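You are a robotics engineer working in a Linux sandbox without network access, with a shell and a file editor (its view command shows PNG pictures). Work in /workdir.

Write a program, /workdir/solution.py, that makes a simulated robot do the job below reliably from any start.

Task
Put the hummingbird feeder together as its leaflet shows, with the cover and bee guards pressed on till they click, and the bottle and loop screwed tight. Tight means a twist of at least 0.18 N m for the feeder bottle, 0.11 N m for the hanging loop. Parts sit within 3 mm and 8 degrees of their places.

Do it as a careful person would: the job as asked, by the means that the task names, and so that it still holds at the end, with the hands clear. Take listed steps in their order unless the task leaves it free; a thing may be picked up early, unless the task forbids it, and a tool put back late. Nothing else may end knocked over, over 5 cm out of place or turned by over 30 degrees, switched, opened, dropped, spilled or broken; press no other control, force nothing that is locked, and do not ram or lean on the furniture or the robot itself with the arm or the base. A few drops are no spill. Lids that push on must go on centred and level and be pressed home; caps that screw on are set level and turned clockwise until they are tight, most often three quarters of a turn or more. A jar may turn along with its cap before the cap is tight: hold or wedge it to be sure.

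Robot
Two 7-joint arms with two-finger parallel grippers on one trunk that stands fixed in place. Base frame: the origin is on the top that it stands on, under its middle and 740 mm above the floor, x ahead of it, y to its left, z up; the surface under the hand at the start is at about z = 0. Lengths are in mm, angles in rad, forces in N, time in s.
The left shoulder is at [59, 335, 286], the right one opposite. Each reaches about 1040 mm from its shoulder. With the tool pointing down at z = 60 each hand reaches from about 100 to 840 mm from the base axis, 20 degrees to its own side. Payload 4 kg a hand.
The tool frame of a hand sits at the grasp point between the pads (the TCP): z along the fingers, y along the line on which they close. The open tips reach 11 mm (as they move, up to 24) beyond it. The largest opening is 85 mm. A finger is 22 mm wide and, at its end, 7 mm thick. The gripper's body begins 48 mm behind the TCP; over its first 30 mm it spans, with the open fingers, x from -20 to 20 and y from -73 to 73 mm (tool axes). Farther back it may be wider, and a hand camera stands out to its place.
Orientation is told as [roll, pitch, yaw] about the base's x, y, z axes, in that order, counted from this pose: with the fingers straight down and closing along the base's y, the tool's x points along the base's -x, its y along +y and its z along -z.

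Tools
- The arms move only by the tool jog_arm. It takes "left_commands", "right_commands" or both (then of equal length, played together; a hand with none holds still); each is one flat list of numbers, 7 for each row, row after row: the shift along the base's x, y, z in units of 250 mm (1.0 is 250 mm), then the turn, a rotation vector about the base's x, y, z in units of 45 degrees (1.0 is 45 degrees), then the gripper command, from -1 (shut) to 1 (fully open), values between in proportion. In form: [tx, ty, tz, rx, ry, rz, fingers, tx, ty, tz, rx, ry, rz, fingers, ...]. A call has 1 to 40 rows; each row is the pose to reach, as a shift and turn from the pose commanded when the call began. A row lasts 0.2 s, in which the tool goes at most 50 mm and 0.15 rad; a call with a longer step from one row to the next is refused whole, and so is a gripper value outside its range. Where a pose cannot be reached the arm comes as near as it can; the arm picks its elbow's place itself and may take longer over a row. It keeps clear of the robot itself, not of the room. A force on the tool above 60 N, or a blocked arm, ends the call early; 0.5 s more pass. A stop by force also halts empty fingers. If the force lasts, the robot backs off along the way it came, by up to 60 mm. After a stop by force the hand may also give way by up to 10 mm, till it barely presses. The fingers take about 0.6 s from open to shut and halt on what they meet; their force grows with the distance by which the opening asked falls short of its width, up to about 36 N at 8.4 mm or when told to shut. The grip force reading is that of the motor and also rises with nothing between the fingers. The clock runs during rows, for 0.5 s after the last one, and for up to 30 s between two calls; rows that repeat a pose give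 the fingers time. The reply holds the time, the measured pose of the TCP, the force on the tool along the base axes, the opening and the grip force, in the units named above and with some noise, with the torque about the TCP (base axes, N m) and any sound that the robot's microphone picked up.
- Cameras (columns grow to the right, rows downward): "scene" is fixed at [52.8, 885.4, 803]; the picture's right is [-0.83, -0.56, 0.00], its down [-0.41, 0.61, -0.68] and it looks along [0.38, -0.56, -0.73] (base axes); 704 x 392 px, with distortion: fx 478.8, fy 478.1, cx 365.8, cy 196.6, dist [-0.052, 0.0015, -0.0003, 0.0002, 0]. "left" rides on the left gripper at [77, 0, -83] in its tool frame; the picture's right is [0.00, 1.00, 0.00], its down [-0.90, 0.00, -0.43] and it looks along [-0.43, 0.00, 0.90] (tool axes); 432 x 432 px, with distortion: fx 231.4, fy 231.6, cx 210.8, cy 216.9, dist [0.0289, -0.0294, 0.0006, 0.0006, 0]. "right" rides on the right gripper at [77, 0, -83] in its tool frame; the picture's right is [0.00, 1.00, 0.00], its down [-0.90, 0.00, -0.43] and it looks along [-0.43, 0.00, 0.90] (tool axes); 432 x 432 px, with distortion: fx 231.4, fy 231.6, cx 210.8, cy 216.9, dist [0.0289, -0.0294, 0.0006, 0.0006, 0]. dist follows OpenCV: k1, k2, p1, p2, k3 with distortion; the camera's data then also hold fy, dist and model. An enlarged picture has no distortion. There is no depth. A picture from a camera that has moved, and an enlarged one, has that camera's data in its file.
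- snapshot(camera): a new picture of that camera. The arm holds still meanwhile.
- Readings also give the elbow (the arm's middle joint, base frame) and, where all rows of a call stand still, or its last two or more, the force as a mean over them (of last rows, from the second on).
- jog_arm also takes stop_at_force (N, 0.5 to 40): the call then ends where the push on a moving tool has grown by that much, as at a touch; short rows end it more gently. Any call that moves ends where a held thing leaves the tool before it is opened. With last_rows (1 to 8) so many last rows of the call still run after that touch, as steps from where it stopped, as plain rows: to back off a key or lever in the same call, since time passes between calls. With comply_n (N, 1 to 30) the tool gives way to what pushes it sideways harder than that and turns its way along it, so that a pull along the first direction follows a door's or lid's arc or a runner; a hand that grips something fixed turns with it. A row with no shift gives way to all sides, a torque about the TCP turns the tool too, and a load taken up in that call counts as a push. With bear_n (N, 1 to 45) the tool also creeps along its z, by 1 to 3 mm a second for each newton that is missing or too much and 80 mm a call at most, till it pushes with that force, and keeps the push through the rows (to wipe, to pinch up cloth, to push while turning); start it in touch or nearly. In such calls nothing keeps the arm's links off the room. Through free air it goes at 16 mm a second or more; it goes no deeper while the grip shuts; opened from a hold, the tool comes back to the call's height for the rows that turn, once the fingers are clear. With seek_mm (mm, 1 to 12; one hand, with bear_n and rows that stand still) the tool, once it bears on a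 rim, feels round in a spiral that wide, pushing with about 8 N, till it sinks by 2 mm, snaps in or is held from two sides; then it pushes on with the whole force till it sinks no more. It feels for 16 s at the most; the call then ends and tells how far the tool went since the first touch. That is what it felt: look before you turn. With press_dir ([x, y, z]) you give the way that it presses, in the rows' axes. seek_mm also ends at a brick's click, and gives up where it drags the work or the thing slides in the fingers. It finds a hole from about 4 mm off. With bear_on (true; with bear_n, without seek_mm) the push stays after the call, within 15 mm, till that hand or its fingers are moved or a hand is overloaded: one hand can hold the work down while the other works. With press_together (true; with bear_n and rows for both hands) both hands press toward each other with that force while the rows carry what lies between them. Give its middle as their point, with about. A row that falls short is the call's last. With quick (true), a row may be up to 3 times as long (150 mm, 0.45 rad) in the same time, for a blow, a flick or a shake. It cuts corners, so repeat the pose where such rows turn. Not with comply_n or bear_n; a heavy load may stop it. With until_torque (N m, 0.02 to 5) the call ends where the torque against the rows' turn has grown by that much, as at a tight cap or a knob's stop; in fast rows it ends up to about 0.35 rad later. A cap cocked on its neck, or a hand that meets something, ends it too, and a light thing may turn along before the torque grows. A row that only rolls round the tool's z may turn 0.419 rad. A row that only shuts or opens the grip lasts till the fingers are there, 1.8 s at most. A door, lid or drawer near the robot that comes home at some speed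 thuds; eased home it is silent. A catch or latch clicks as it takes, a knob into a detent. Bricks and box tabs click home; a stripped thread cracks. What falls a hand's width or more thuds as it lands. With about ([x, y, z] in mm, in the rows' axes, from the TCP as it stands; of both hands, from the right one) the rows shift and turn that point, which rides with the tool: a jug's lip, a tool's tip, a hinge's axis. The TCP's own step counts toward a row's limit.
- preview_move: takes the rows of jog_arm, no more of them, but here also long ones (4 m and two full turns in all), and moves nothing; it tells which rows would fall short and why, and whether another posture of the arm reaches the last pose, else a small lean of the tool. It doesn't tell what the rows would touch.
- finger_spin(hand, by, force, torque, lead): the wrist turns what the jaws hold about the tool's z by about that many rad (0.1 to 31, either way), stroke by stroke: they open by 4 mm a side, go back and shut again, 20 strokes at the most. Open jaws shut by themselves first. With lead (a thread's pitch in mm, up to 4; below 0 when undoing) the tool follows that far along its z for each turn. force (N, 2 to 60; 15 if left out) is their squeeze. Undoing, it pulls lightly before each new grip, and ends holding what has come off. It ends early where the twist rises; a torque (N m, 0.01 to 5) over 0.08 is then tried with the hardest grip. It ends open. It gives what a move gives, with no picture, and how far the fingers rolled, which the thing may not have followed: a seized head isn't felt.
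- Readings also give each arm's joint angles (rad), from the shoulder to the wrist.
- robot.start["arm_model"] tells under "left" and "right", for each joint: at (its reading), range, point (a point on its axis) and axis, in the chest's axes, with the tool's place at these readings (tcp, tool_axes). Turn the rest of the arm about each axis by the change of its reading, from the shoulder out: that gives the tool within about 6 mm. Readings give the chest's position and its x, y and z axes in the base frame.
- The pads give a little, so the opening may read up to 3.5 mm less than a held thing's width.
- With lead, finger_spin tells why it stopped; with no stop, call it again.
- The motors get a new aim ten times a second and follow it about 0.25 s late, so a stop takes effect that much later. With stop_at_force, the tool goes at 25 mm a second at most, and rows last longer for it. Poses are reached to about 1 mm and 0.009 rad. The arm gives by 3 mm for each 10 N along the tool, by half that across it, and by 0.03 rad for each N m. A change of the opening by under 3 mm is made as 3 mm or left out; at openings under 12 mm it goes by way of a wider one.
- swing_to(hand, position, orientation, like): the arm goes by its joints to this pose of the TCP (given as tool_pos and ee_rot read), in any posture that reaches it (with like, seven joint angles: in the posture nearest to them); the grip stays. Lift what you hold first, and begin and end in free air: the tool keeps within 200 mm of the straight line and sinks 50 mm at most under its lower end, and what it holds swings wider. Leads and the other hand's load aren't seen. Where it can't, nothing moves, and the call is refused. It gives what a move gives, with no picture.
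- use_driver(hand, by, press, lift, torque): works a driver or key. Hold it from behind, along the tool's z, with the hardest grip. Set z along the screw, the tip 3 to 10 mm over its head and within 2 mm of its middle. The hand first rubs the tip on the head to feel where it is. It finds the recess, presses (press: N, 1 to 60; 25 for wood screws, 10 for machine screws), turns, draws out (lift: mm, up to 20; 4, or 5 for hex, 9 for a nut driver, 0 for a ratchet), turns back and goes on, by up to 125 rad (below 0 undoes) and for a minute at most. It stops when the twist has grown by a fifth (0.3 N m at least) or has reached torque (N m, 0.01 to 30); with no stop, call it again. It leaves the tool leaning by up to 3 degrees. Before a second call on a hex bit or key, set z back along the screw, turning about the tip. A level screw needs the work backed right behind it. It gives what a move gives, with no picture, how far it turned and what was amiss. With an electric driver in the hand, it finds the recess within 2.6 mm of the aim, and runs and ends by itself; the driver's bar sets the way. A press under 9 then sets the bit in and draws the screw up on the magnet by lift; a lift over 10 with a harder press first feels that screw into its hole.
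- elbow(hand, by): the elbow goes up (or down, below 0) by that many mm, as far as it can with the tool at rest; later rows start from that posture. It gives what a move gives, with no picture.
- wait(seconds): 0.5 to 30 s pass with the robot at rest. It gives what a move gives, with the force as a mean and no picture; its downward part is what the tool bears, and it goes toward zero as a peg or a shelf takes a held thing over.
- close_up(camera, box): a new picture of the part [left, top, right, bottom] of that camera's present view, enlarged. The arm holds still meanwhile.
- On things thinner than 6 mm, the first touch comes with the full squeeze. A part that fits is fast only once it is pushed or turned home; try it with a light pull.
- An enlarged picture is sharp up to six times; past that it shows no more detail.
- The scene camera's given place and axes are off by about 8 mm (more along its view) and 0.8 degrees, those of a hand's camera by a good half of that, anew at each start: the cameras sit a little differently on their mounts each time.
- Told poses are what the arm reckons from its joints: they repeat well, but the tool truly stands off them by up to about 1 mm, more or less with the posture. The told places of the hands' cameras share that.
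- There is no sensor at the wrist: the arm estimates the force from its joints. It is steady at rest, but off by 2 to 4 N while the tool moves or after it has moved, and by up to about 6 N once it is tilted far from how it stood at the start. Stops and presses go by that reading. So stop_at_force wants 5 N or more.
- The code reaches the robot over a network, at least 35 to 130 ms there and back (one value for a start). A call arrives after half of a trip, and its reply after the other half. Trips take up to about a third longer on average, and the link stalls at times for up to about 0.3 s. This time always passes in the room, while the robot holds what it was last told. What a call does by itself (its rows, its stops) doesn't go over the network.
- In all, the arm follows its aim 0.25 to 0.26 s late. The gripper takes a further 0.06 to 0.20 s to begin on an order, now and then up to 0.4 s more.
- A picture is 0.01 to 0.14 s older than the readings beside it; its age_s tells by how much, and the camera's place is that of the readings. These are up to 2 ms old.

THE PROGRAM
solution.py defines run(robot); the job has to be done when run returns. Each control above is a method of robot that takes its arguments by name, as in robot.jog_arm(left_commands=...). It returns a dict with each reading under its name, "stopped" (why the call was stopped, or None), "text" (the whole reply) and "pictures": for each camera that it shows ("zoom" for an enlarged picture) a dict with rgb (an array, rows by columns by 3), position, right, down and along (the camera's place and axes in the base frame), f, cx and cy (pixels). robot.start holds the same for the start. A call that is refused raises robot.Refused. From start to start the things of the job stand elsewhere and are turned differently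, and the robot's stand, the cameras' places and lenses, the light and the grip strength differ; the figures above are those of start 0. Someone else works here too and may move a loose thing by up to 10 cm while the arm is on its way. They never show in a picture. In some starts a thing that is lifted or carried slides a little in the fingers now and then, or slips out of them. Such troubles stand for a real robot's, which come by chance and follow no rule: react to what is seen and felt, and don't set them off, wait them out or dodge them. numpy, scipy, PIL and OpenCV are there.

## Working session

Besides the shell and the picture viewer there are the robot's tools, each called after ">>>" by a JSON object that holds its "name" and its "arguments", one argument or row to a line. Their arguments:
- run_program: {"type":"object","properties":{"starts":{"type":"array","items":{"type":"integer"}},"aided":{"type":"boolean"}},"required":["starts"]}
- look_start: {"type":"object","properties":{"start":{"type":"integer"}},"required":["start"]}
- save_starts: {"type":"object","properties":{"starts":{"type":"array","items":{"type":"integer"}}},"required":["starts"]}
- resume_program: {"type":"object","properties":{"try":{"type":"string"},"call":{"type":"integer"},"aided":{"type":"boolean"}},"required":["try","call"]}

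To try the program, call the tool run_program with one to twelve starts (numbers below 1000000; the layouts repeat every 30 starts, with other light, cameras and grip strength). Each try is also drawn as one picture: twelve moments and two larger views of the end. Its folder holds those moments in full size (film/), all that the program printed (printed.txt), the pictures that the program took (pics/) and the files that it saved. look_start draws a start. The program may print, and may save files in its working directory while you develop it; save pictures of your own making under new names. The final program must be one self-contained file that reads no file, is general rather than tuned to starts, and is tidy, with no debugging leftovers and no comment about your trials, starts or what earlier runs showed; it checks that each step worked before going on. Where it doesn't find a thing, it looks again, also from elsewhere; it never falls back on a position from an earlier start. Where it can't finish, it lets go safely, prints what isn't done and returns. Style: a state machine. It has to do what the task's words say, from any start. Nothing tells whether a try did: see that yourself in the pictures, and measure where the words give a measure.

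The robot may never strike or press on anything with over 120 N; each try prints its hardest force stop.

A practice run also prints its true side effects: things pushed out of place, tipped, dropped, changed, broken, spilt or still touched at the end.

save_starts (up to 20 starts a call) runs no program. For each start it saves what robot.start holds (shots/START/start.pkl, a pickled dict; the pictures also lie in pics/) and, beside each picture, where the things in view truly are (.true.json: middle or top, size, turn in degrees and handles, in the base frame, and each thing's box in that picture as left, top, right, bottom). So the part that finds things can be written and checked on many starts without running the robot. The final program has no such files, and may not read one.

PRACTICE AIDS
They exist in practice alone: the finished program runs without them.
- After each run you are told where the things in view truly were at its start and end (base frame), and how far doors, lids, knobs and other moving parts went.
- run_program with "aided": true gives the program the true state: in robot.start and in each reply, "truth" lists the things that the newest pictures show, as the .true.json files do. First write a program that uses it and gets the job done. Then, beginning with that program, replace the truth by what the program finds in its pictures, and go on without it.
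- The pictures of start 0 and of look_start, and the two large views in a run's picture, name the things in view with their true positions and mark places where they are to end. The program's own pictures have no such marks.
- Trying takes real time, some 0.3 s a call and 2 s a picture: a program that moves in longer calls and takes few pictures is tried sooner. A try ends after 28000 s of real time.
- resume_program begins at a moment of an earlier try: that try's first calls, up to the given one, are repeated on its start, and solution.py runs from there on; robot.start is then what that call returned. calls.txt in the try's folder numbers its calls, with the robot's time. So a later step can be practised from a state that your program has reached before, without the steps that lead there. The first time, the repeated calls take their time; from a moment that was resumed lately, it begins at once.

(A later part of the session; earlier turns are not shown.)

```bash
cd /workdir; wc -l src/*; ls runs/055_start111/film | head -20; cat src/h_hand.py
```

```text
   122 src/a_head.py
   251 src/b_arm.py
   101 src/c_view.py
   196 src/d_parts.py
   197 src/e_overview.py
   175 src/f_fit.py
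   188 src/g_bench.py
   317 src/h_hand.py
   155 src/i_eye.py
   459 src/j_job.py
  2161 total
00_0s.png
01_26s.png
02_89s.png
03_115s.png
04_168s.png
05_240s.png
06_299s.png
07_414s.png
08_511s.png
09_633s.png
10_871s.png
11_937s.png


# --------------------------------------------------------------------------- planning moves

YAWS = np.arange(24) * TAU / 24
LEANS = np.radians([0, 10, -10, 18, -18, 26, -26, 34, -34, 42, -42])
PAD = 11.0             # half the width of a finger
EMPTY_GAP = 3.0        # below this opening nothing is between the fingers
LEVEL_KINDS = (FLOWER, GUARD, MOAT)    # go on only with the fingers straight down
SMALL_KINDS = (GUARD, LOOP)            # may come to rest in many ways
FLAT_KINDS = (FLOWER, MOAT)            # may come to rest on either face
DETOUR = 4.0           # the cost of a grasp after which a part has to be laid down and taken anew
GIVE = 0.3             # how far the arm gives along the tool for each newton
FIRST_TWIST, LAST_TWIST = -0.6, -5.6   # the tool's yaw against its bearing at the ends of a screwing stroke


@dataclass
class Option:
    """One way to do a thing: the hand travels to near, and works at pose with the fingers at most that far open."""
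    cost: float
    near: Frame
    pose: Frame
    opening: float
    detail: object = None


def alike(a, b, distance, angle):
    return norm(a.p - b.p) < distance and np.trace(a.R.T @ b.R) > 1 + 2 * math.cos(angle)


def at_height(polar, z):
    return np.r_[polar[:2], z, polar[3:]]


def headroom(pose, balls):
    """How far the bulky balls stay above the table."""
    return (pose.apply(balls[:, :3])[:, 2] - balls[:, 3] + 8 * (balls[:, 3] < 7)).min()


def grip_pose(point, width, yaw, lean, past):
    """The tool pose with the lower corner of the tips at the height of the point, and that far past it."""
    pose, side = tool_pose([0, 0, 0], yaw, lean), math.copysign(1, lean)
    return pose.moved(point + side * past * heading(yaw) - pose.R @ [-side * PAD, 0, tip_reach(width)])


def centring(lean, depth):
    """How far past a point the tips' corner goes, for the pads to be centred on it that much higher up."""
    sin, cos = abs(math.sin(lean)), math.cos(lean)
    return min(PAD * cos, depth * (cos / (sin + 1e-9) - sin / cos) / 2)


def can_rest(frame, hold, gap=FULL_OPENING):
    """Whether a part that sits like this in the tool's frame can be set on the table in that frame."""
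    pose = frame @ hold.inverse()
    return pose.R[2, 2] < 0.01 and headroom(pose, hand_balls(gap)) > 5.5


def on_its_side(part, hold):
    """How a bee guard that is so held is laid over, with the fingers as upright as may be."""
    x, y, _ = hold.R[2]
    return lying(GUARD, part.middle, 0, (-math.atan2(y, x), *GUARD.rests[-1][1:]))


def standing_grasps(part):
    kind, frame = part.kind, part.frame
    first = {COVER: PI / 4, PERCH: 0.0, LOOP: PI / 2}.get(kind)
    yaws = YAWS if first is None else frame.yaw + first + np.arange(0, TAU - 0.1, kind.period)
    low, high = (0.7, 4) if part.upside_down else kind.wall    # upside down, it is widest at the table
    for yaw, lean in itertools.product(yaws, LEANS):
        sin = abs(math.sin(lean))
        tips_z = max(min(low, 1.7), low - 10 * sin) if kind in LEVEL_KINDS else low
        cost = 2 * sin + 2 * (lean != 0 and kind not in (BASIN, COVER, PERCH))
        for aside in (-53.5, 53.5) if kind is BASIN else (0,):
            point = part.middle + UP * (tips_z - kind.height / 2) + aside * heading(yaw + PI / 2)
            yield cost, grip_pose(point, kind.width, yaw, lean, centring(lean, high - tips_z)), part.opening, kind.gaps


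def edge_grasps(part):
    """Grasps of a bee guard on either of its ends with an edge of the pads, to lay it over or to get it off a wall."""
    for yaw, lean, past in itertools.product(YAWS, LEANS, (3, 8, 18)):
        if past * abs(math.tan(lean)) < 7.5:
            pose = grip_pose(part.middle * [1, 1, 0] + 1.7 * UP, GUARD.width, yaw, lean, past)
            yield DETOUR + 1 + abs(past - 8) / 10 + abs(lean), pose, GUARD.opening, GUARD.gaps


def lying_grasps(part):
    """Grasps that lean toward the part's top let it be stood up; the others serve to lay it elsewhere."""
    kind = part.kind
    gaps = (kind.gaps[0], 31.5) if kind is LOOP else kind.gaps    # its ring is wider than its nut
    for side, lean in itertools.product((1, -1), np.radians(np.arange(-40, 60, 7.5) + 2.5)):
        yaw = part.bearing + (side < 0) * PI
        if kind is BOTTLE:
            best, pose = 0.55, tool_pose(part.frame.apply([0, 0, 74]), yaw, side * lean)
        elif kind is MOAT:
            best, pose = 0.8, tool_pose(part.frame.apply([0, 0, 21]), yaw, side * lean).back(10)
        else:    # the tips reach about as far as its foot; farther if a loop's ring droops, to keep off that
            along = 4.5 + 6 * part.frame.R[2, 2] if kind is LOOP else -2.5
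            foot = part.frame.apply([0, 0, along]) * [1, 1, 0] + 1.7 * UP
            best, pose = 0.8, grip_pose(foot, kind.width, yaw, side * lean, 2 * PAD * math.cos(lean))
        if can_rest(ORIGIN, pose.inverse() @ part.frame):
            yield 2 * abs(lean - best), pose, part.opening, gaps
        elif kind not in SMALL_KINDS:
            yield DETOUR + abs(lean), pose, part.opening, gaps


def shifting_grasps(part):
    """Grasps that serve to lay a small lying part elsewhere: best across its foot, at need from any side."""
    kind = part.kind
    for turn, lean, aside in itertools.product(YAWS, LEANS, (0, -6, 6)):
        askew = abs(math.sin(turn))
        along, width = (6.5, kind.width) if askew < 0.3 else (kind.height / 2, max(kind.height, 19))
        point = part.frame.apply([0, 0, along]) * [1, 1, 0] + 1.7 * UP + aside * heading(part.bearing + turn)
        pose = grip_pose(point, width, part.bearing + turn, lean, centring(lean, 7))
        cost = DETOUR + abs(lean) + 2 * askew + 3 * abs(math.sin(2 * turn)) + abs(aside) / 3
        yield cost, pose, width + 13, (kind.gaps[0] - 2, width + 9)


def grasps(part):
    """Options to take a part, each with the openings that then show a good hold."""
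    if part.kind is GUARD and (part.stands or part.upside_down):
        ways = [*(standing_grasps(part) if part.stands else []), *edge_grasps(part)]
    elif part.stands or part.upside_down:
        ways = standing_grasps(part)
    else:
        ways = [*lying_grasps(part), *(shifting_grasps(part) if part.kind in SMALL_KINDS else [])]
    back = 50 + max(part.kind.radius, 0 if part.stands else part.kind.height / 2 - 10)
    options = [Option(cost, pose.back(back), pose, opening, gaps) for cost, pose, opening, gaps in ways]
    for option in options if part.upturned else []:
        hold = option.pose.inverse() @ part.frame
        option.cost -= DETOUR * can_rest(on_its_side(part, hold), hold, GUARD.width)
    return options


def lookouts(part):
    """Options to look down at a part."""
    point = part.middle + UP * (part.kind.height / 2 + 75)
    poses = [(tool_pose(point, yaw, lean).back(far), far) for yaw in YAWS[::2] for lean in LEANS for far in (0, 70)]
    return [Option(4 * DETOUR + 2 * abs(pose.lean) + far / 30, pose, pose, 60) for pose, far in poses]


class Hand(Arm):
    """An arm that finds its way among the things on the bench, and the part that it holds."""

    def __init__(self, link, side, bench):
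        super().__init__(link, side)
        self.bench, self.held, self.hold = bench, None, ORIGIN
        self.width = self.least_gap = 0.0    # the opening at which the part was taken, and that at which it is gone

    @property
    def load(self):
        """Where the held part is."""
        return self.pose @ self.hold

    def ranked(self, options, columns):
        """The options that are within reach and clear of the columns as (cost, option), the easiest first."""
        twist = self.polar_now()[3]
        heap = [(option.cost + 0.05 * abs(self.polar(option.pose)[3] - twist), k, False)
                for k, option in enumerate(options)]
        heapq.heapify(heap)
        while heap:
            cost, k, judged = heapq.heappop(heap)
            option = options[k]
            if judged:
                yield cost, option
                continue
            cost, balls = cost + max(self.strain(option.near), self.strain(option.pose)), hand_balls(option.opening)
            if cost < math.inf and headroom(option.pose, balls) > 8:
                room = clearance([option.pose] + line(option.pose, option.near, 20), balls, columns).min()
                if room > 1.5:
                    heapq.heappush(heap, (cost + (max(0, 14 - room) / 8) ** 2, k, True))

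    def least_cost(self, options, columns):
        return next(self.ranked(options, columns), [math.inf])[0]

    def route(self, goal, gap, columns):
        """The lowest clear way to a pose: up, round the shoulder and down. None if there is none."""
        balls, margin, floor = hand_balls(gap), 10, 65
        if self.held:
            own = self.held.balls()
            balls = np.vstack([balls, np.c_[self.hold.apply(own[:, :3]), own[:, 3]]])
            margin, floor = (24 if self.held.kind is BASIN else 10), 36
        ends = [self.polar_now(), self.polar(goal)]
        low, high = sorted(end[2] for end in ends)
        heights = [*np.arange(high, max(high, 430) + 1, 15), *np.arange(high - 40, max(low, 240), -40)]
        # close by the trunk no height gives the full margin
        tops = [self.from_polar(at_height(end, max(heights))) for end in ends]
        first, last = np.maximum(-4, clearance(tops, balls, columns) - 1)
        # turning while steeply leant would flip the wrist
        steep = max(ends[0][4], ends[1][4]) > 0.7 and abs(ends[1][3] - ends[0][3]) > 1
        for z, plumb, detour in itertools.product(heights, (True, False) if steep else (False,), (None, 380)):
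            outer = inner = [at_height(end, z) for end in ends]
            if plumb:
                inner = [np.r_[0.7 * near[:3] + 0.3 * far[:3], near[3], 0] for near, far in (outer, outer[::-1])]
            corners = [outer[0], *(np.r_[detour or polar[0], polar[1:]] for polar in inner), outer[1]]
            level = [self.from_polar(corners[0])] + self.arc(corners, 14)
            steps = 2 * np.arange(len(level))
            margins = np.minimum(margin, np.minimum(first + steps, last + steps[::-1]))
            if (min(headroom(pose, balls) for pose in level) > floor
                    and np.all(clearance(level, balls, columns) > margins)
                    and max(map(self.strain, level[1::3] + level[-1:])) < math.inf):
                return self.arc([ends[0], *corners, ends[1]])
        return None

    def plan(self, options, clear_of=None, avoid=NO_COLUMNS):
        """The easiest option with the way to it, or None. At the work itself, only clear_of counts."""
        columns, failed = np.vstack([self.bench.columns(self.held), avoid]), []
        for _, option in self.ranked(options, columns if clear_of is None else clear_of):
            if len(failed) == 12:
                break
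            if not any(alike(option.pose, pose, 30, 0.1) for pose in failed):
                path = self.route(option.near, option.opening, columns)
                if path and self.reaches(path + line(option.near, option.pose)):
                    return option, path
                failed.append(option.pose)
        return None

    def reach(self, options, clear_of=None, avoid=NO_COLUMNS):
        """Travels to the easiest option and returns it."""
        self.unflip()
        plan = self.plan(options, clear_of, avoid)
        if not plan:
            raise Blocked(f"the {self.side} hand finds no clear pose within reach")
        option, path = plan
        self.asked = 0 if self.held else option.opening
        why = self.follow(path)
        self.check_hold()
        if why:
            raise (Bumped if "force" in why else Trouble)(f"the {self.side} hand did not get through: {why}")
        self.raise_elbow()
        return option

    def travel(self, pose):
        return self.reach([Option(0, pose, pose, FULL_OPENING)])

    def check_hold(self):
        if self.held and self.gap < self.least_gap:
            name, self.least_gap = self.held.kind.name, EMPTY_GAP
            if self.gap > EMPTY_GAP:
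                raise Lost(f"the {name} has turned in the fingers")
            self.held = None
            raise Lost(f"the {name} has slipped out of the fingers")

    def close_at(self, pose, gaps, name):
        """Feels its way to the pose and shuts the fingers, to an opening between the two gaps."""
        opening = self.asked
        self.go(pose.back(42))
        if self.feel(pose, 8) and norm(self.pose.p - pose.p) > 2.5:
            self.go(pose.back(50))
            raise Trouble(f"the fingers met something on their way to the {name}")
        self.width = self.fingers(0)
        if not gaps[0] < self.width < gaps[1]:
            self.fingers(opening)
            self.go(pose.back(50))
            raise Trouble(f"the fingers did not get a good hold of the {name}")

    def grip(self, part, pose, gaps):
        """Takes the part; the closing fingers draw it to their middle."""
        self.close_at(pose, gaps, part.kind.name)
        self.held, self.hold = part, self.pose.inverse() @ part.frame
        self.least_gap = min(0.7 * self.width - 1, gaps[0])
        self.hold.p[1] = (pose.inverse() @ part.frame).p[1]

    def ease(self):
        """Takes the push off what the tool bears on."""
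        self.rise(GIVE * max(0.0, self.read("force")[2]))

    def let_go(self, gap, rise):
        self.ease()
        self.held = None
        self.fingers(gap)
        self.rise(rise)

    def put_down(self, frames):
        """Sets the held part on the table in the easiest of these frames (cost, frame)."""
        part = self.held
        poses = [(cost, frame @ self.hold.inverse(), frame) for cost, frame in frames]
        opening = max(part.opening, self.width + 12)
        option = self.reach([Option(cost, pose.moved(UP * 50), pose.moved(UP * 3), opening, frame)
                             for cost, pose, frame in poses])
        self.go(option.pose.moved(UP * 19))
        self.feel(option.pose.moved(-UP * 7), 6, 2)
        self.check_hold()
        part.frame = Frame(np.r_[self.load.p[:2], option.detail.p[2]], option.detail.R)
        self.let_go(opening, 45)

    def bear(self, push):
        self.follow([self.aim] * 5, bear_n=push)

    def roll(self, angle, **options):
        """Turns about the upright through the TCP, clockwise below 0, and then stands still."""
        count = math.ceil(abs(angle) / 0.3)
        turns = [angle * k / count for k in range(1, count + 1)] + [angle] * 2
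        why = self.follow([Frame(self.aim.p, turn_z(a) @ self.aim.R) for a in turns], **options)
        self.check_hold()
        if why:
            raise Trouble(f"the {self.side} hand could not turn: {why}")

    @property
    def stroke(self):
        """How far the wrist may still turn clockwise."""
        return self.polar_now()[3] - LAST_TWIST

    def regrip(self, angle):
        """Opens, turns back by the angle and takes the held part again."""
        part, kind = self.held, self.held.kind
        part.frame, self.held = self.load, None
        pose = grip_pose(part.frame.p + UP * kind.wall[0], kind.width, self.aim.yaw, 0, PAD)
        self.ease()
        self.fingers(kind.opening)
        self.go(pose.back(7))
        self.roll(angle)
        self.go(Frame(pose.p, turn_z(angle) @ pose.R))
        self.width = self.fingers(0)
        if not kind.gaps[0] < self.width < kind.gaps[1]:
            raise Trouble(f"the fingers did not get a good hold of the {kind.name}")
        self.held, self.hold = part, self.pose.inverse() @ part.frame
        self.hold.p[1] = 0
```

```bash
cd /workdir; cat src/g_bench.py; cat src/b_arm.py
```

```text
# --------------------------------------------------------------------------- what stands where

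MAP_LOW, MAP_HIGH = (-60, -450), (800, 800)
FAR_SIDE = -300      # to the right of this the working hand hardly reaches
WALL_HEIGHT = 124    # higher than the body of any part
ROBOT_COLUMNS = np.array([[60, 335, 48, 340], [60, -335, 48, 340],    # the shoulders, and the trunk's foot and mast
                          [0, 0, 56, 60], [38, 0, 44, 115], [-22, 0, 34, 500], [-85, 0, 48, 600]], float)


class Feeder:
    """The parts that are together so far, each with its place in the feeder's frame."""

    def __init__(self):
        self.frame, self.places, self.turn_known = None, [], True

    def count(self, kind):
        return sum(other is kind for other, _ in self.places)

    def open_places(self, kind):
        """Where a part of this kind is still to go."""
        points = circle(PORT_CIRCLE, kind.seat, 4) if kind.count > 1 else [UP * kind.seat]
        return [upright(point) for point in points
                if not any(other is kind and norm(place.p - point) < 1 for other, place in self.places)]

    def parts(self):
        return [Part(kind, self.frame @ place) for kind, place in self.places]

    def shape(self, *shown):
        """Its pieces. Only those of the kinds named show their edges; the others just hide what is behind them."""
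        pieces = []
        for kind, place in self.places:
            if kind in shown:
                pieces += [(cue, place.apply(points)) for cue, points in kind.shape]
            elif kind is FLOWER:
                pieces.append((None, place.apply(lathe((16, 0), (16, 10)))))
            elif kind is not BASIN:
                pieces += [(None, place.apply(points)) for cue, points in kind.shape if cue != "hole"]
        return pieces


class Bench:
    """The loose parts, the feeder, the other things and the bare table top."""

    def __init__(self):
        self.parts, self.feeder, self.site = [], Feeder(), None
        self.room = self.sure_room = ROBOT_COLUMNS    # with and without the specks that may be errors of depth
        self.far_side = []                            # clouds of points from the helper's camera
        self.mistakes, self.margins = [], None

    def loose(self, kind):
        return [part for part in self.parts if part.kind is kind]

    def columns(self, without=None, feeder=True):
        parts = [part for part in self.parts if part is not without] + (self.feeder.parts() if feeder else [])
        return np.vstack([self.room] + [part.columns() for part in parts])

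    def columns_round(self, part):
        """What the hand has to keep clear of at a part. The map swells things, so it shrinks after each failure."""
        columns = self.columns(part, feeder=part in self.parts)
        room = columns[:len(self.room)]
        room[distances(room, part.columns()) < 45, 3] -= 8 * min(part.troubles, 3) * part.sure
        return columns[columns[:, 3] > 0]

    def read(self, views, gains, clouds):
        """Makes the map anew from wide views and the points that they show in depth."""
        overview = Overview(views, gains, MAP_LOW, MAP_HIGH, ROBOT_COLUMNS[:1])
        self.follow_feeder(overview)
        together, before, self.parts = self.feeder.parts(), self.parts, []
        tall, thick = (room_columns(clouds, together, least) for least in (1, 5))
        walls = thick[(thick[:, 3] > WALL_HEIGHT) & (distances(thick, ROBOT_COLUMNS) > 35)]

        def doubts(hit):
            return len(same_as(hit, self.mistakes)), not same_as(hit, before), hit.middle[1] < FAR_SIDE

        for kind in KINDS:
            wanted = kind.count - self.feeder.count(kind)
            hits = sorted((hit for hit in overview.find(kind) if not behind(hit, walls)), key=doubts) if wanted else []
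            self.parts += [hit for hit in hits if plausible(hit, self.parts + together, tall)][:wanted]
        for part in self.parts:
            for old in same_as(part, before):
                part.troubles, part.sure = old.troubles, old.sure
        self.room, self.sure_room = (self.room_from(clouds + self.far_side, least) for least in (1, 5))
        self.margins = overview.table_margins(self.parts + together)

    def room_from(self, clouds, least):
        """The columns of the robot and of the other things. Any within the feeder are errors of depth."""
        together = self.feeder.parts()
        columns = room_columns(clouds, self.parts + together, least)
        if together:
            columns = columns[distances(columns, np.vstack([part.columns() for part in together])) > 0]
        return np.vstack([ROBOT_COLUMNS, columns])

    def follow_feeder(self, overview):
        """Finds the feeder by its widest part, in case it has been moved."""
        feeder = self.feeder
        kind = next((kind for kind in (PERCH, COVER, BASIN) if feeder.count(kind)), None)
        for hit in overview.find(kind, kind.seat)[:1] if kind else []:
            if 8 < norm(hit.frame.p - feeder.frame.p) < 150:
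                feeder.frame, feeder.turn_known = upright(hit.frame.p, feeder.frame.yaw), False
                self.site = hit.frame.p

    def forget_specks(self):
        """Keeps only the sure columns of the room; tells whether that changes anything."""
        changed, self.room = len(self.room) > len(self.sure_room), self.sure_room
        return changed

    def spots(self, shoulder, radius, step):
        """Points with that much table round them, where the hand can work from straight above.

        Gives them with their distances from the shoulder and from the end of the bare table.
        """
        x, y = np.mgrid[MAP_LOW[0]:MAP_HIGH[0]:step, MAP_LOW[1]:MAP_HIGH[1]:step]
        points = np.c_[x.ravel(), y.ravel(), np.zeros(x.size)]
        cols, rows = ((points[:, :2] - MAP_LOW) / CELL).astype(int).T
        reach, margin = np.hypot(*(points - shoulder)[:, :2].T), self.margins[rows, cols]
        ahead = points[:, 0] > 170 + 0.4 * np.maximum(0, 100 - points[:, 1])
        keep = (margin > radius) & (reach > 275) & (reach < 580) & ahead
        return points[keep], reach[keep], margin[keep]

    def free_spots(self, shoulder, part, radius):
        """Places (cost, point) to lay a part aside: clear of the site and the other things, and far from the edge."""
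        points, reach, margin = self.spots(shoulder, max(radius + 12, 35), 16)
        room = np.minimum(distances(points, self.columns(part)), np.hypot(*(points - self.site)[:, :2].T) - 90) - radius
        costs = (((reach - 380) / 200) ** 2 + np.maximum(0, 45 - room) / 15
                 + np.maximum(0, 90 + 0.7 * part.kind.height - margin) / 45
                 + np.hypot(*(points - part.frame.p)[:, :2].T) / 400)
        order = [k for k in np.argsort(costs) if room[k] > 8]
        return [(costs[k], points[k]) for k in order[:150]]

    def site_cost(self, points, part):
        """What it costs to build at these points on account of a loose part: 1 or more to lay it aside."""
        gap = distances(points, part.columns())
        if part.kind is BASIN:
            return np.zeros(len(points))
        if part.kind in (COVER, PERCH):
            return np.where(gap < 66, math.inf, np.maximum(0, 80 - gap) / 30)
        return np.where(gap < (100 if part.kind in (BOTTLE, LOOP) else 86), {BOTTLE: 5, LOOP: 2}.get(part.kind, 1), 0)

    def choose_site(self, shoulder, other_shoulder):
        """Where to build: easy for both arms, with as few parts to lay aside as may be."""
        points, reach, margin = self.spots(shoulder, 62, 8)
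        room = np.minimum(distances(points, self.sure_room), distances(points, self.room) + 40)
        tall = distances(points, self.sure_room[self.sure_room[:, 3] > 90])
        across = np.hypot(*(points - other_shoulder)[:, :2].T)
        costs = (((reach - 410) / 130) ** 2 + (np.maximum(0, 590 - across) / 80) ** 2
                 + (np.maximum(0, across - 780) / 80) ** 2 + (np.maximum(0, 140 - room) / 25) ** 2
                 + (np.maximum(0, 175 - tall) / 25) ** 2 + np.maximum(0, 170 - margin) / 60
                 + sum(self.site_cost(points, part) for part in self.parts))
        costs[(reach < 320) | (room < 100)] = math.inf
        if not np.isfinite(costs).any():
            raise Lost("there is no room to build the feeder")
        self.site = points[costs.argmin()]

    def in_the_way(self, part):
        """The parts to lay aside first: those on the site of the basin, and those that crowd a troublesome part."""
        return [other for other in self.parts if other is not part and (
            part.kind is BASIN and self.site_cost(self.site[None], other)[0] >= 1
            or part.troubles > other.troubles + 1 and gap_between(part, other) < 35)]


def distances(points, columns):
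    """For each point, how far the nearest column stands from it."""
    return np.array([(np.hypot(*(columns[:, :2] - point[:2]).T) - columns[:, 2]).min(initial=999) for point in points])


def gap_between(part, other):
    own = part.columns()
    return (distances(own, other.columns()) - own[:, 2]).min()


def same_as(part, others):
    return [other for other in others if other.kind is part.kind and norm(other.middle - part.middle) < 20]


def behind(part, walls):
    """Whether something tall stands between a likely part and the working shoulder: it is then a picture on that."""
    way = np.linspace([*part.middle[:2], 0], [*ROBOT_COLUMNS[0, :2], 0], 40)
    return np.sum(distances(walls, way) < 35) > 8


def plausible(part, others, tall):
    """Whether a likely part lies on the table in a place that nothing else takes."""
    own, overhang = part.columns(), 16 if part.kind is BOTTLE else 6
    over = tall[tall[:, 3] > own[:, 3].max() + 30]
    crowded = np.sum(distances(over, own) < 6) > 2 + part.kind.radius / 4
    return not crowded and all(gap_between(part, other) > -overhang for other in others)
# --------------------------------------------------------------------------- the arm

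UPPER_ARM, FOREARM, WRIST_TO_TCP = 421.0, 314.0, 310.0
FOREARM_ROLL, WRIST_BEND, TOOL_ROLL = 4, 5, 6    # their places among the joint angles
FULL_OPENING = 85.0
ROW_SHIFT, ROW_TURN, MAX_ROWS = 45.0, 0.14, 40
CAMERA_MOUNT = Frame(np.array([76.9, 0.0, -82.7]),
                     np.array([[0.0, -0.9028, -0.4300], [1.0, 0.0, 0.0], [0.0, -0.4300, 0.9028]]))


def tip_reach(gap):
    """How far the fingertips stand beyond the TCP at this opening."""
    return math.sqrt(57.14 ** 2 - (gap / 2 - 4.9) ** 2) - 32.65


@functools.lru_cache
def hand_balls(gap):
    """Balls (x, y, z, radius) in the tool frame that cover the hand."""
    tip, half = tip_reach(gap), gap / 2
    balls = [(0, 0, -70, 23), (-46, 0, -92, 20), (82, 0, -94, 21), (55, 0, -110, 12),
             (55, -28, -140, 22), (55, 28, -140, 22)]
    balls += [(0, 0, -z, 43 if z < 220 else 52) for z in range(112, 330, 35)]
    for side in (-1, 1):
        balls += [(x, side * (half + 4), tip - 4, 4) for x in (-7, 0, 7)]
        balls += [(x, side * (half + 5), tip - z, 6) for x in (-5.5, 5.5) for z in (12, 22, 31)]
        balls += [(0, side * (half + 15), tip - 46, 17), (0, side * (0.6 * half + 32), tip / 2 - 58, 19),
                  (0, side * (0.2 * half + 46), -76, 19), (0, side * (0.5 * half + 10), tip / 2 - 52, 18)]
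    return np.array(balls, float)


def hand_pieces(gap):
    """Convex pieces in the tool frame that cover what the hand's camera sees of the hand."""
    tip, half = tip_reach(gap), gap / 2

    def block(*levels):
        return np.array([(x, y, z) for wide, inner, outer, z in levels for x in (-wide, wide) for y in (inner, outer)])

    finger = [block((12, half - 0.5, half + 8.5, tip + 1), (12, half - 0.5, half + 11, tip - 38)),
              block((15, half - 1, half + 20, tip - 34), (21, 0.3 * half - 3, 0.4 * half + 58, -62))]
    body = block((22, -45, 45, -47), (40, -45, 45, -75))
    return [piece * [1, side, 1] for piece in finger for side in (-1, 1)] + [body]


def line(start, goal, step=ROW_SHIFT, turn_step=ROW_TURN):
    """Poses on the straight way from start (left out) to goal."""
    shift, turn = goal.p - start.p, rotation_vector(goal.R @ start.R.T)
    n = max(1, math.ceil(max(norm(shift) / step, norm(turn) / turn_step)))
    return [Frame(start.p + shift * k / n, rotation(turn * k / n) @ start.R) for k in range(1, n + 1)]


def told_camera(picture):
    return Frame(np.array(picture["position"], float), np.c_[picture["right"], picture["down"], picture["along"]])


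class Link:
    """The robot, its latest readings and the number of clicks heard so far."""

    def __init__(self, robot):
        self.robot, self.reply, self.clicks = robot, robot.start, 0

    def act(self, control, **arguments):
        self.reply = getattr(self.robot, control)(**arguments)
        self.clicks += any(text.startswith("heard") and ("snap" in text or "click" in text)
                           for text in self.reply["text"].splitlines())


class Arm:
    """One arm: readings, rows of motion and what it can reach."""

    def __init__(self, link, side):
        start = link.robot.start
        self.link, self.side, self.asked = link, side, FULL_OPENING
        joints = start["arm_model"][side]["point"]
        self.shoulder = np.array([*joints[0][:2], joints[1][2]]) + start["chest position"]
        self.offsets, self.offset = [], np.zeros(3)
        self.aim = self.pose
        camera = told_camera(start["pictures"][side])    # it may be told to sit ahead of its usual mount
        self.ahead = (camera.p - (self.aim @ CAMERA_MOUNT).p)[2] / camera.R[2, 2]

    def read(self, name):
        return self.link.reply[f"{self.side}_{name}"]

    @property
    def pose(self):
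        turn = Rotation.from_euler("xyz", self.read("ee_rot")).as_matrix()
        return Frame(self.offset + self.read("tool_pos"), turn @ FINGERS_DOWN)

    @property
    def gap(self):
        return self.read("finger_gap")

    def picture(self, box=None):
        """A picture from this hand's camera. Its told place also shows the level offset of the readings."""
        robot = self.link.robot
        picture = (robot.close_up(camera=self.side, box=box)["pictures"]["zoom"] if box
                   else robot.snapshot(camera=self.side)["pictures"][self.side])
        picture = {**picture, "position": told_camera(picture).back(self.ahead).p}
        self.offsets.append((told_camera(picture) @ CAMERA_MOUNT.inverse()).p - self.read("tool_pos"))
        change = np.median(self.offsets, 0) * [1, 1, 0] - self.offset
        self.offset, self.aim = self.offset + change, self.aim.moved(change)
        return picture

    def rows(self, path):
        grip = min(1.0, max(-1.0, 2 * self.asked / FULL_OPENING - 1))
        flat, last = [], np.zeros(3)
        for pose in path:
            turn = rotation_vector(pose.R @ self.aim.R.T)
            last = turn * (1 - TAU / norm(turn)) if norm(turn - last) > PI else turn
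            flat += [*((pose.p - self.aim.p) / 250), *(last / (PI / 4)), grip]
        return {f"{self.side}_commands": [float(v) for v in flat]}

    def reckon(self, goal):
        """Rows count from the commanded pose. Small misses are mostly scatter; large ones show where it lies."""
        pose = self.pose
        shift, turn = pose.p - goal.p, rotation_vector(pose.R @ goal.R.T)
        self.aim = Frame(goal.p + shift * np.where(np.abs(shift) > 0.9, 1.0, 0.25),
                         rotation(turn * np.where(np.abs(turn) > 0.009, 1.0, 0.25)) @ goal.R)
        return norm(shift)

    def follow(self, path, **options):
        """Runs the poses as rows; tells why the robot stopped early, or None."""
        for first in range(0, len(path), MAX_ROWS):
            part = path[first:first + MAX_ROWS]
            self.link.act("jog_arm", **self.rows(part), **options)
            miss = self.reckon(part[-1])
            if self.link.reply["stopped"] or miss > 25:
                return self.link.reply["stopped"] or "fell short"
        return None

    def go(self, goal):
        return self.follow(line(self.aim, goal) + [goal])

    def feel(self, goal, force=7.0, step=3.0):
        """Goes slowly toward the goal; tells whether it was stopped on the way."""
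        return self.follow(line(self.aim, goal, step), stop_at_force=force) is not None

    def rise(self, by):
        return self.go(self.aim.moved(UP * by))

    def fingers(self, gap):
        self.asked = gap
        self.follow([self.aim] * 3)
        return self.gap

    def reaches(self, path):
        """Asks the robot whether it can follow the path."""
        stride = math.ceil(len(path) / MAX_ROWS)
        return "short" not in self.link.robot.preview_move(**self.rows(path[::-1][::stride][::-1]))["text"]

    def raise_elbow(self):
        """Turns the elbow back up when it has drifted to a side."""
        wrist = self.pose.back(WRIST_TO_TCP).p - self.shoulder
        side = np.cross(UP, wrist)
        if abs((self.read("elbow") - self.shoulder) @ side) > 130 * norm(side):
            self.link.act("elbow", hand=self.side, by=300)
            self.reckon(self.aim)

    def climb(self, z, distance):
        """Goes up to that height, and there to that distance from the shoulder with the fingers straight down."""
        start = self.polar_now()
        self.follow(self.arc([start, np.r_[start[:2], max(start[2], min(z, start[2] + 120)), start[3:]],
                              np.array([min(start[0], distance), start[1], z, start[3], 0.0])]))

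    def turn_joint(self, joint, to):
        """Turns one joint of the wrist alone, to that reading."""
        start, joints = self.aim, self.read("joint angles")
        wrist, z = start.back(WRIST_TO_TCP).p, start.R[:, 2]
        forearm = wrist - self.read("elbow")
        axis = {FOREARM_ROLL: forearm, WRIST_BEND: np.cross(forearm, z) * joints[WRIST_BEND], TOOL_ROLL: z}[joint]
        turn = axis * (to - joints[joint]) / norm(axis)
        shares = np.linspace(0, 1, 2 + int(norm(turn) / ROW_TURN))
        self.follow([Frame(wrist, rotation(turn * share) @ start.R).back(-WRIST_TO_TCP) for share in [*shares[1:], 1]])

    def unflip(self):
        """Steep leans can leave the wrist flipped over, which costs it its roll. Turns it back, high in the air."""
        joints = self.read("joint angles")
        if joints[WRIST_BEND] > 0 or abs(joints[FOREARM_ROLL]) < PI / 2:
            return
        self.climb(420, 380)
        easy = self.from_polar([*self.polar_now()[:3], -PI, 0])
        for joint, to in (WRIST_BEND, -0.6), (TOOL_ROLL, 0), (FOREARM_ROLL, 0), (WRIST_BEND, 1.2):
            self.turn_joint(joint, to)
        self.go(easy)

    def tour(self, stations):
        """A wide picture from each of these polar poses."""
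        pictures, self.asked = [], FULL_OPENING
        self.climb(stations[0][2], 540)
        for station in stations:
            self.unflip()
            self.follow(self.arc([self.polar_now(), np.array(station)]))
            self.raise_elbow()
            pictures.append(self.picture())
        return pictures

    def polar(self, pose):
        """Distance and bearing from the shoulder, height, yaw against that bearing, lean."""
        x, y, _ = pose.p - self.shoulder
        bearing = math.atan2(y, x)
        return np.array([math.hypot(x, y), bearing, pose.p[2], (pose.yaw - bearing) % TAU - TAU, pose.lean])

    def polar_now(self):
        """The present polar pose, its yaw on the side of the wrist's dead zone that the wrist is on."""
        now, roll = self.polar(self.aim), self.read("joint angles")[TOOL_ROLL] * np.sign(self.shoulder[1])
        if roll < -1.0 and now[3] < -1.5 * PI:
            now[3] += TAU
        if roll > 1.0 and now[3] > -0.5 * PI:
            now[3] -= TAU
        return now

    def from_polar(self, polar):
        distance, bearing, z, twist, lean = polar
        x, y, _ = self.shoulder + distance * heading(bearing)
        return tool_pose([x, y, z], bearing + twist, lean)

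    def arc(self, corners, step=ROW_SHIFT):
        """A path round the shoulder through polar poses, with a halt at each."""
        path = []
        for a, b in zip(corners, corners[1:]):
            d = np.abs(b - a)
            length = math.hypot(d[0], d[1] * max(a[0], b[0]), d[2])
            turn = math.hypot(b[1] + b[3] - a[1] - a[3], d[4])
            if length > 0.5 or turn > 0.005:
                n = math.ceil(max(length / step, turn / ROW_TURN))
                path += [self.from_polar(a + (b - a) * k / n) for k in [*range(1, n + 1), n]]
        return path or [self.from_polar(corners[-1])]

    def strain(self, pose):
        """0 for an easy pose, more toward the joints' ends, infinite out of reach."""
        wrist = pose.back(WRIST_TO_TCP).p - self.shoulder
        span = norm(wrist)
        if not 252 < span < 722:
            return math.inf
        bearing = math.atan2(wrist[1], wrist[0])
        rise = math.asin(wrist[2] / span) + math.acos(
            (UPPER_ARM ** 2 + span ** 2 - FOREARM ** 2) / (2 * UPPER_ARM * span))
        forearm = (wrist - UPPER_ARM * (math.cos(rise) * heading(bearing) + math.sin(rise) * UP)) / FOREARM
        bend = math.acos(min(1.0, forearm @ pose.R[:, 2]))
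        side = heading(bearing + PI / 2)
        hinge = np.cross(forearm, pose.R[:, 2]) + 0.1 * side
        hinge /= norm(hinge)
        swing = math.acos(np.clip(hinge @ side, -1, 1))
        roll = math.acos(np.clip(-hinge @ pose.R[:, 1], -1, 1))
        twist = abs(self.polar(pose)[3] + PI)
        if bend > 1.95:
            return math.inf
        over = [(285 - span) / 40, (span - 680) / 40, (bend - 1.6) / 0.3, (swing - 1.3) / 0.8,
                (roll - 2.4) / 0.5, (twist - 2.4) / 0.6]
        return sum(max(0.0, v) ** 2 for v in over)
```

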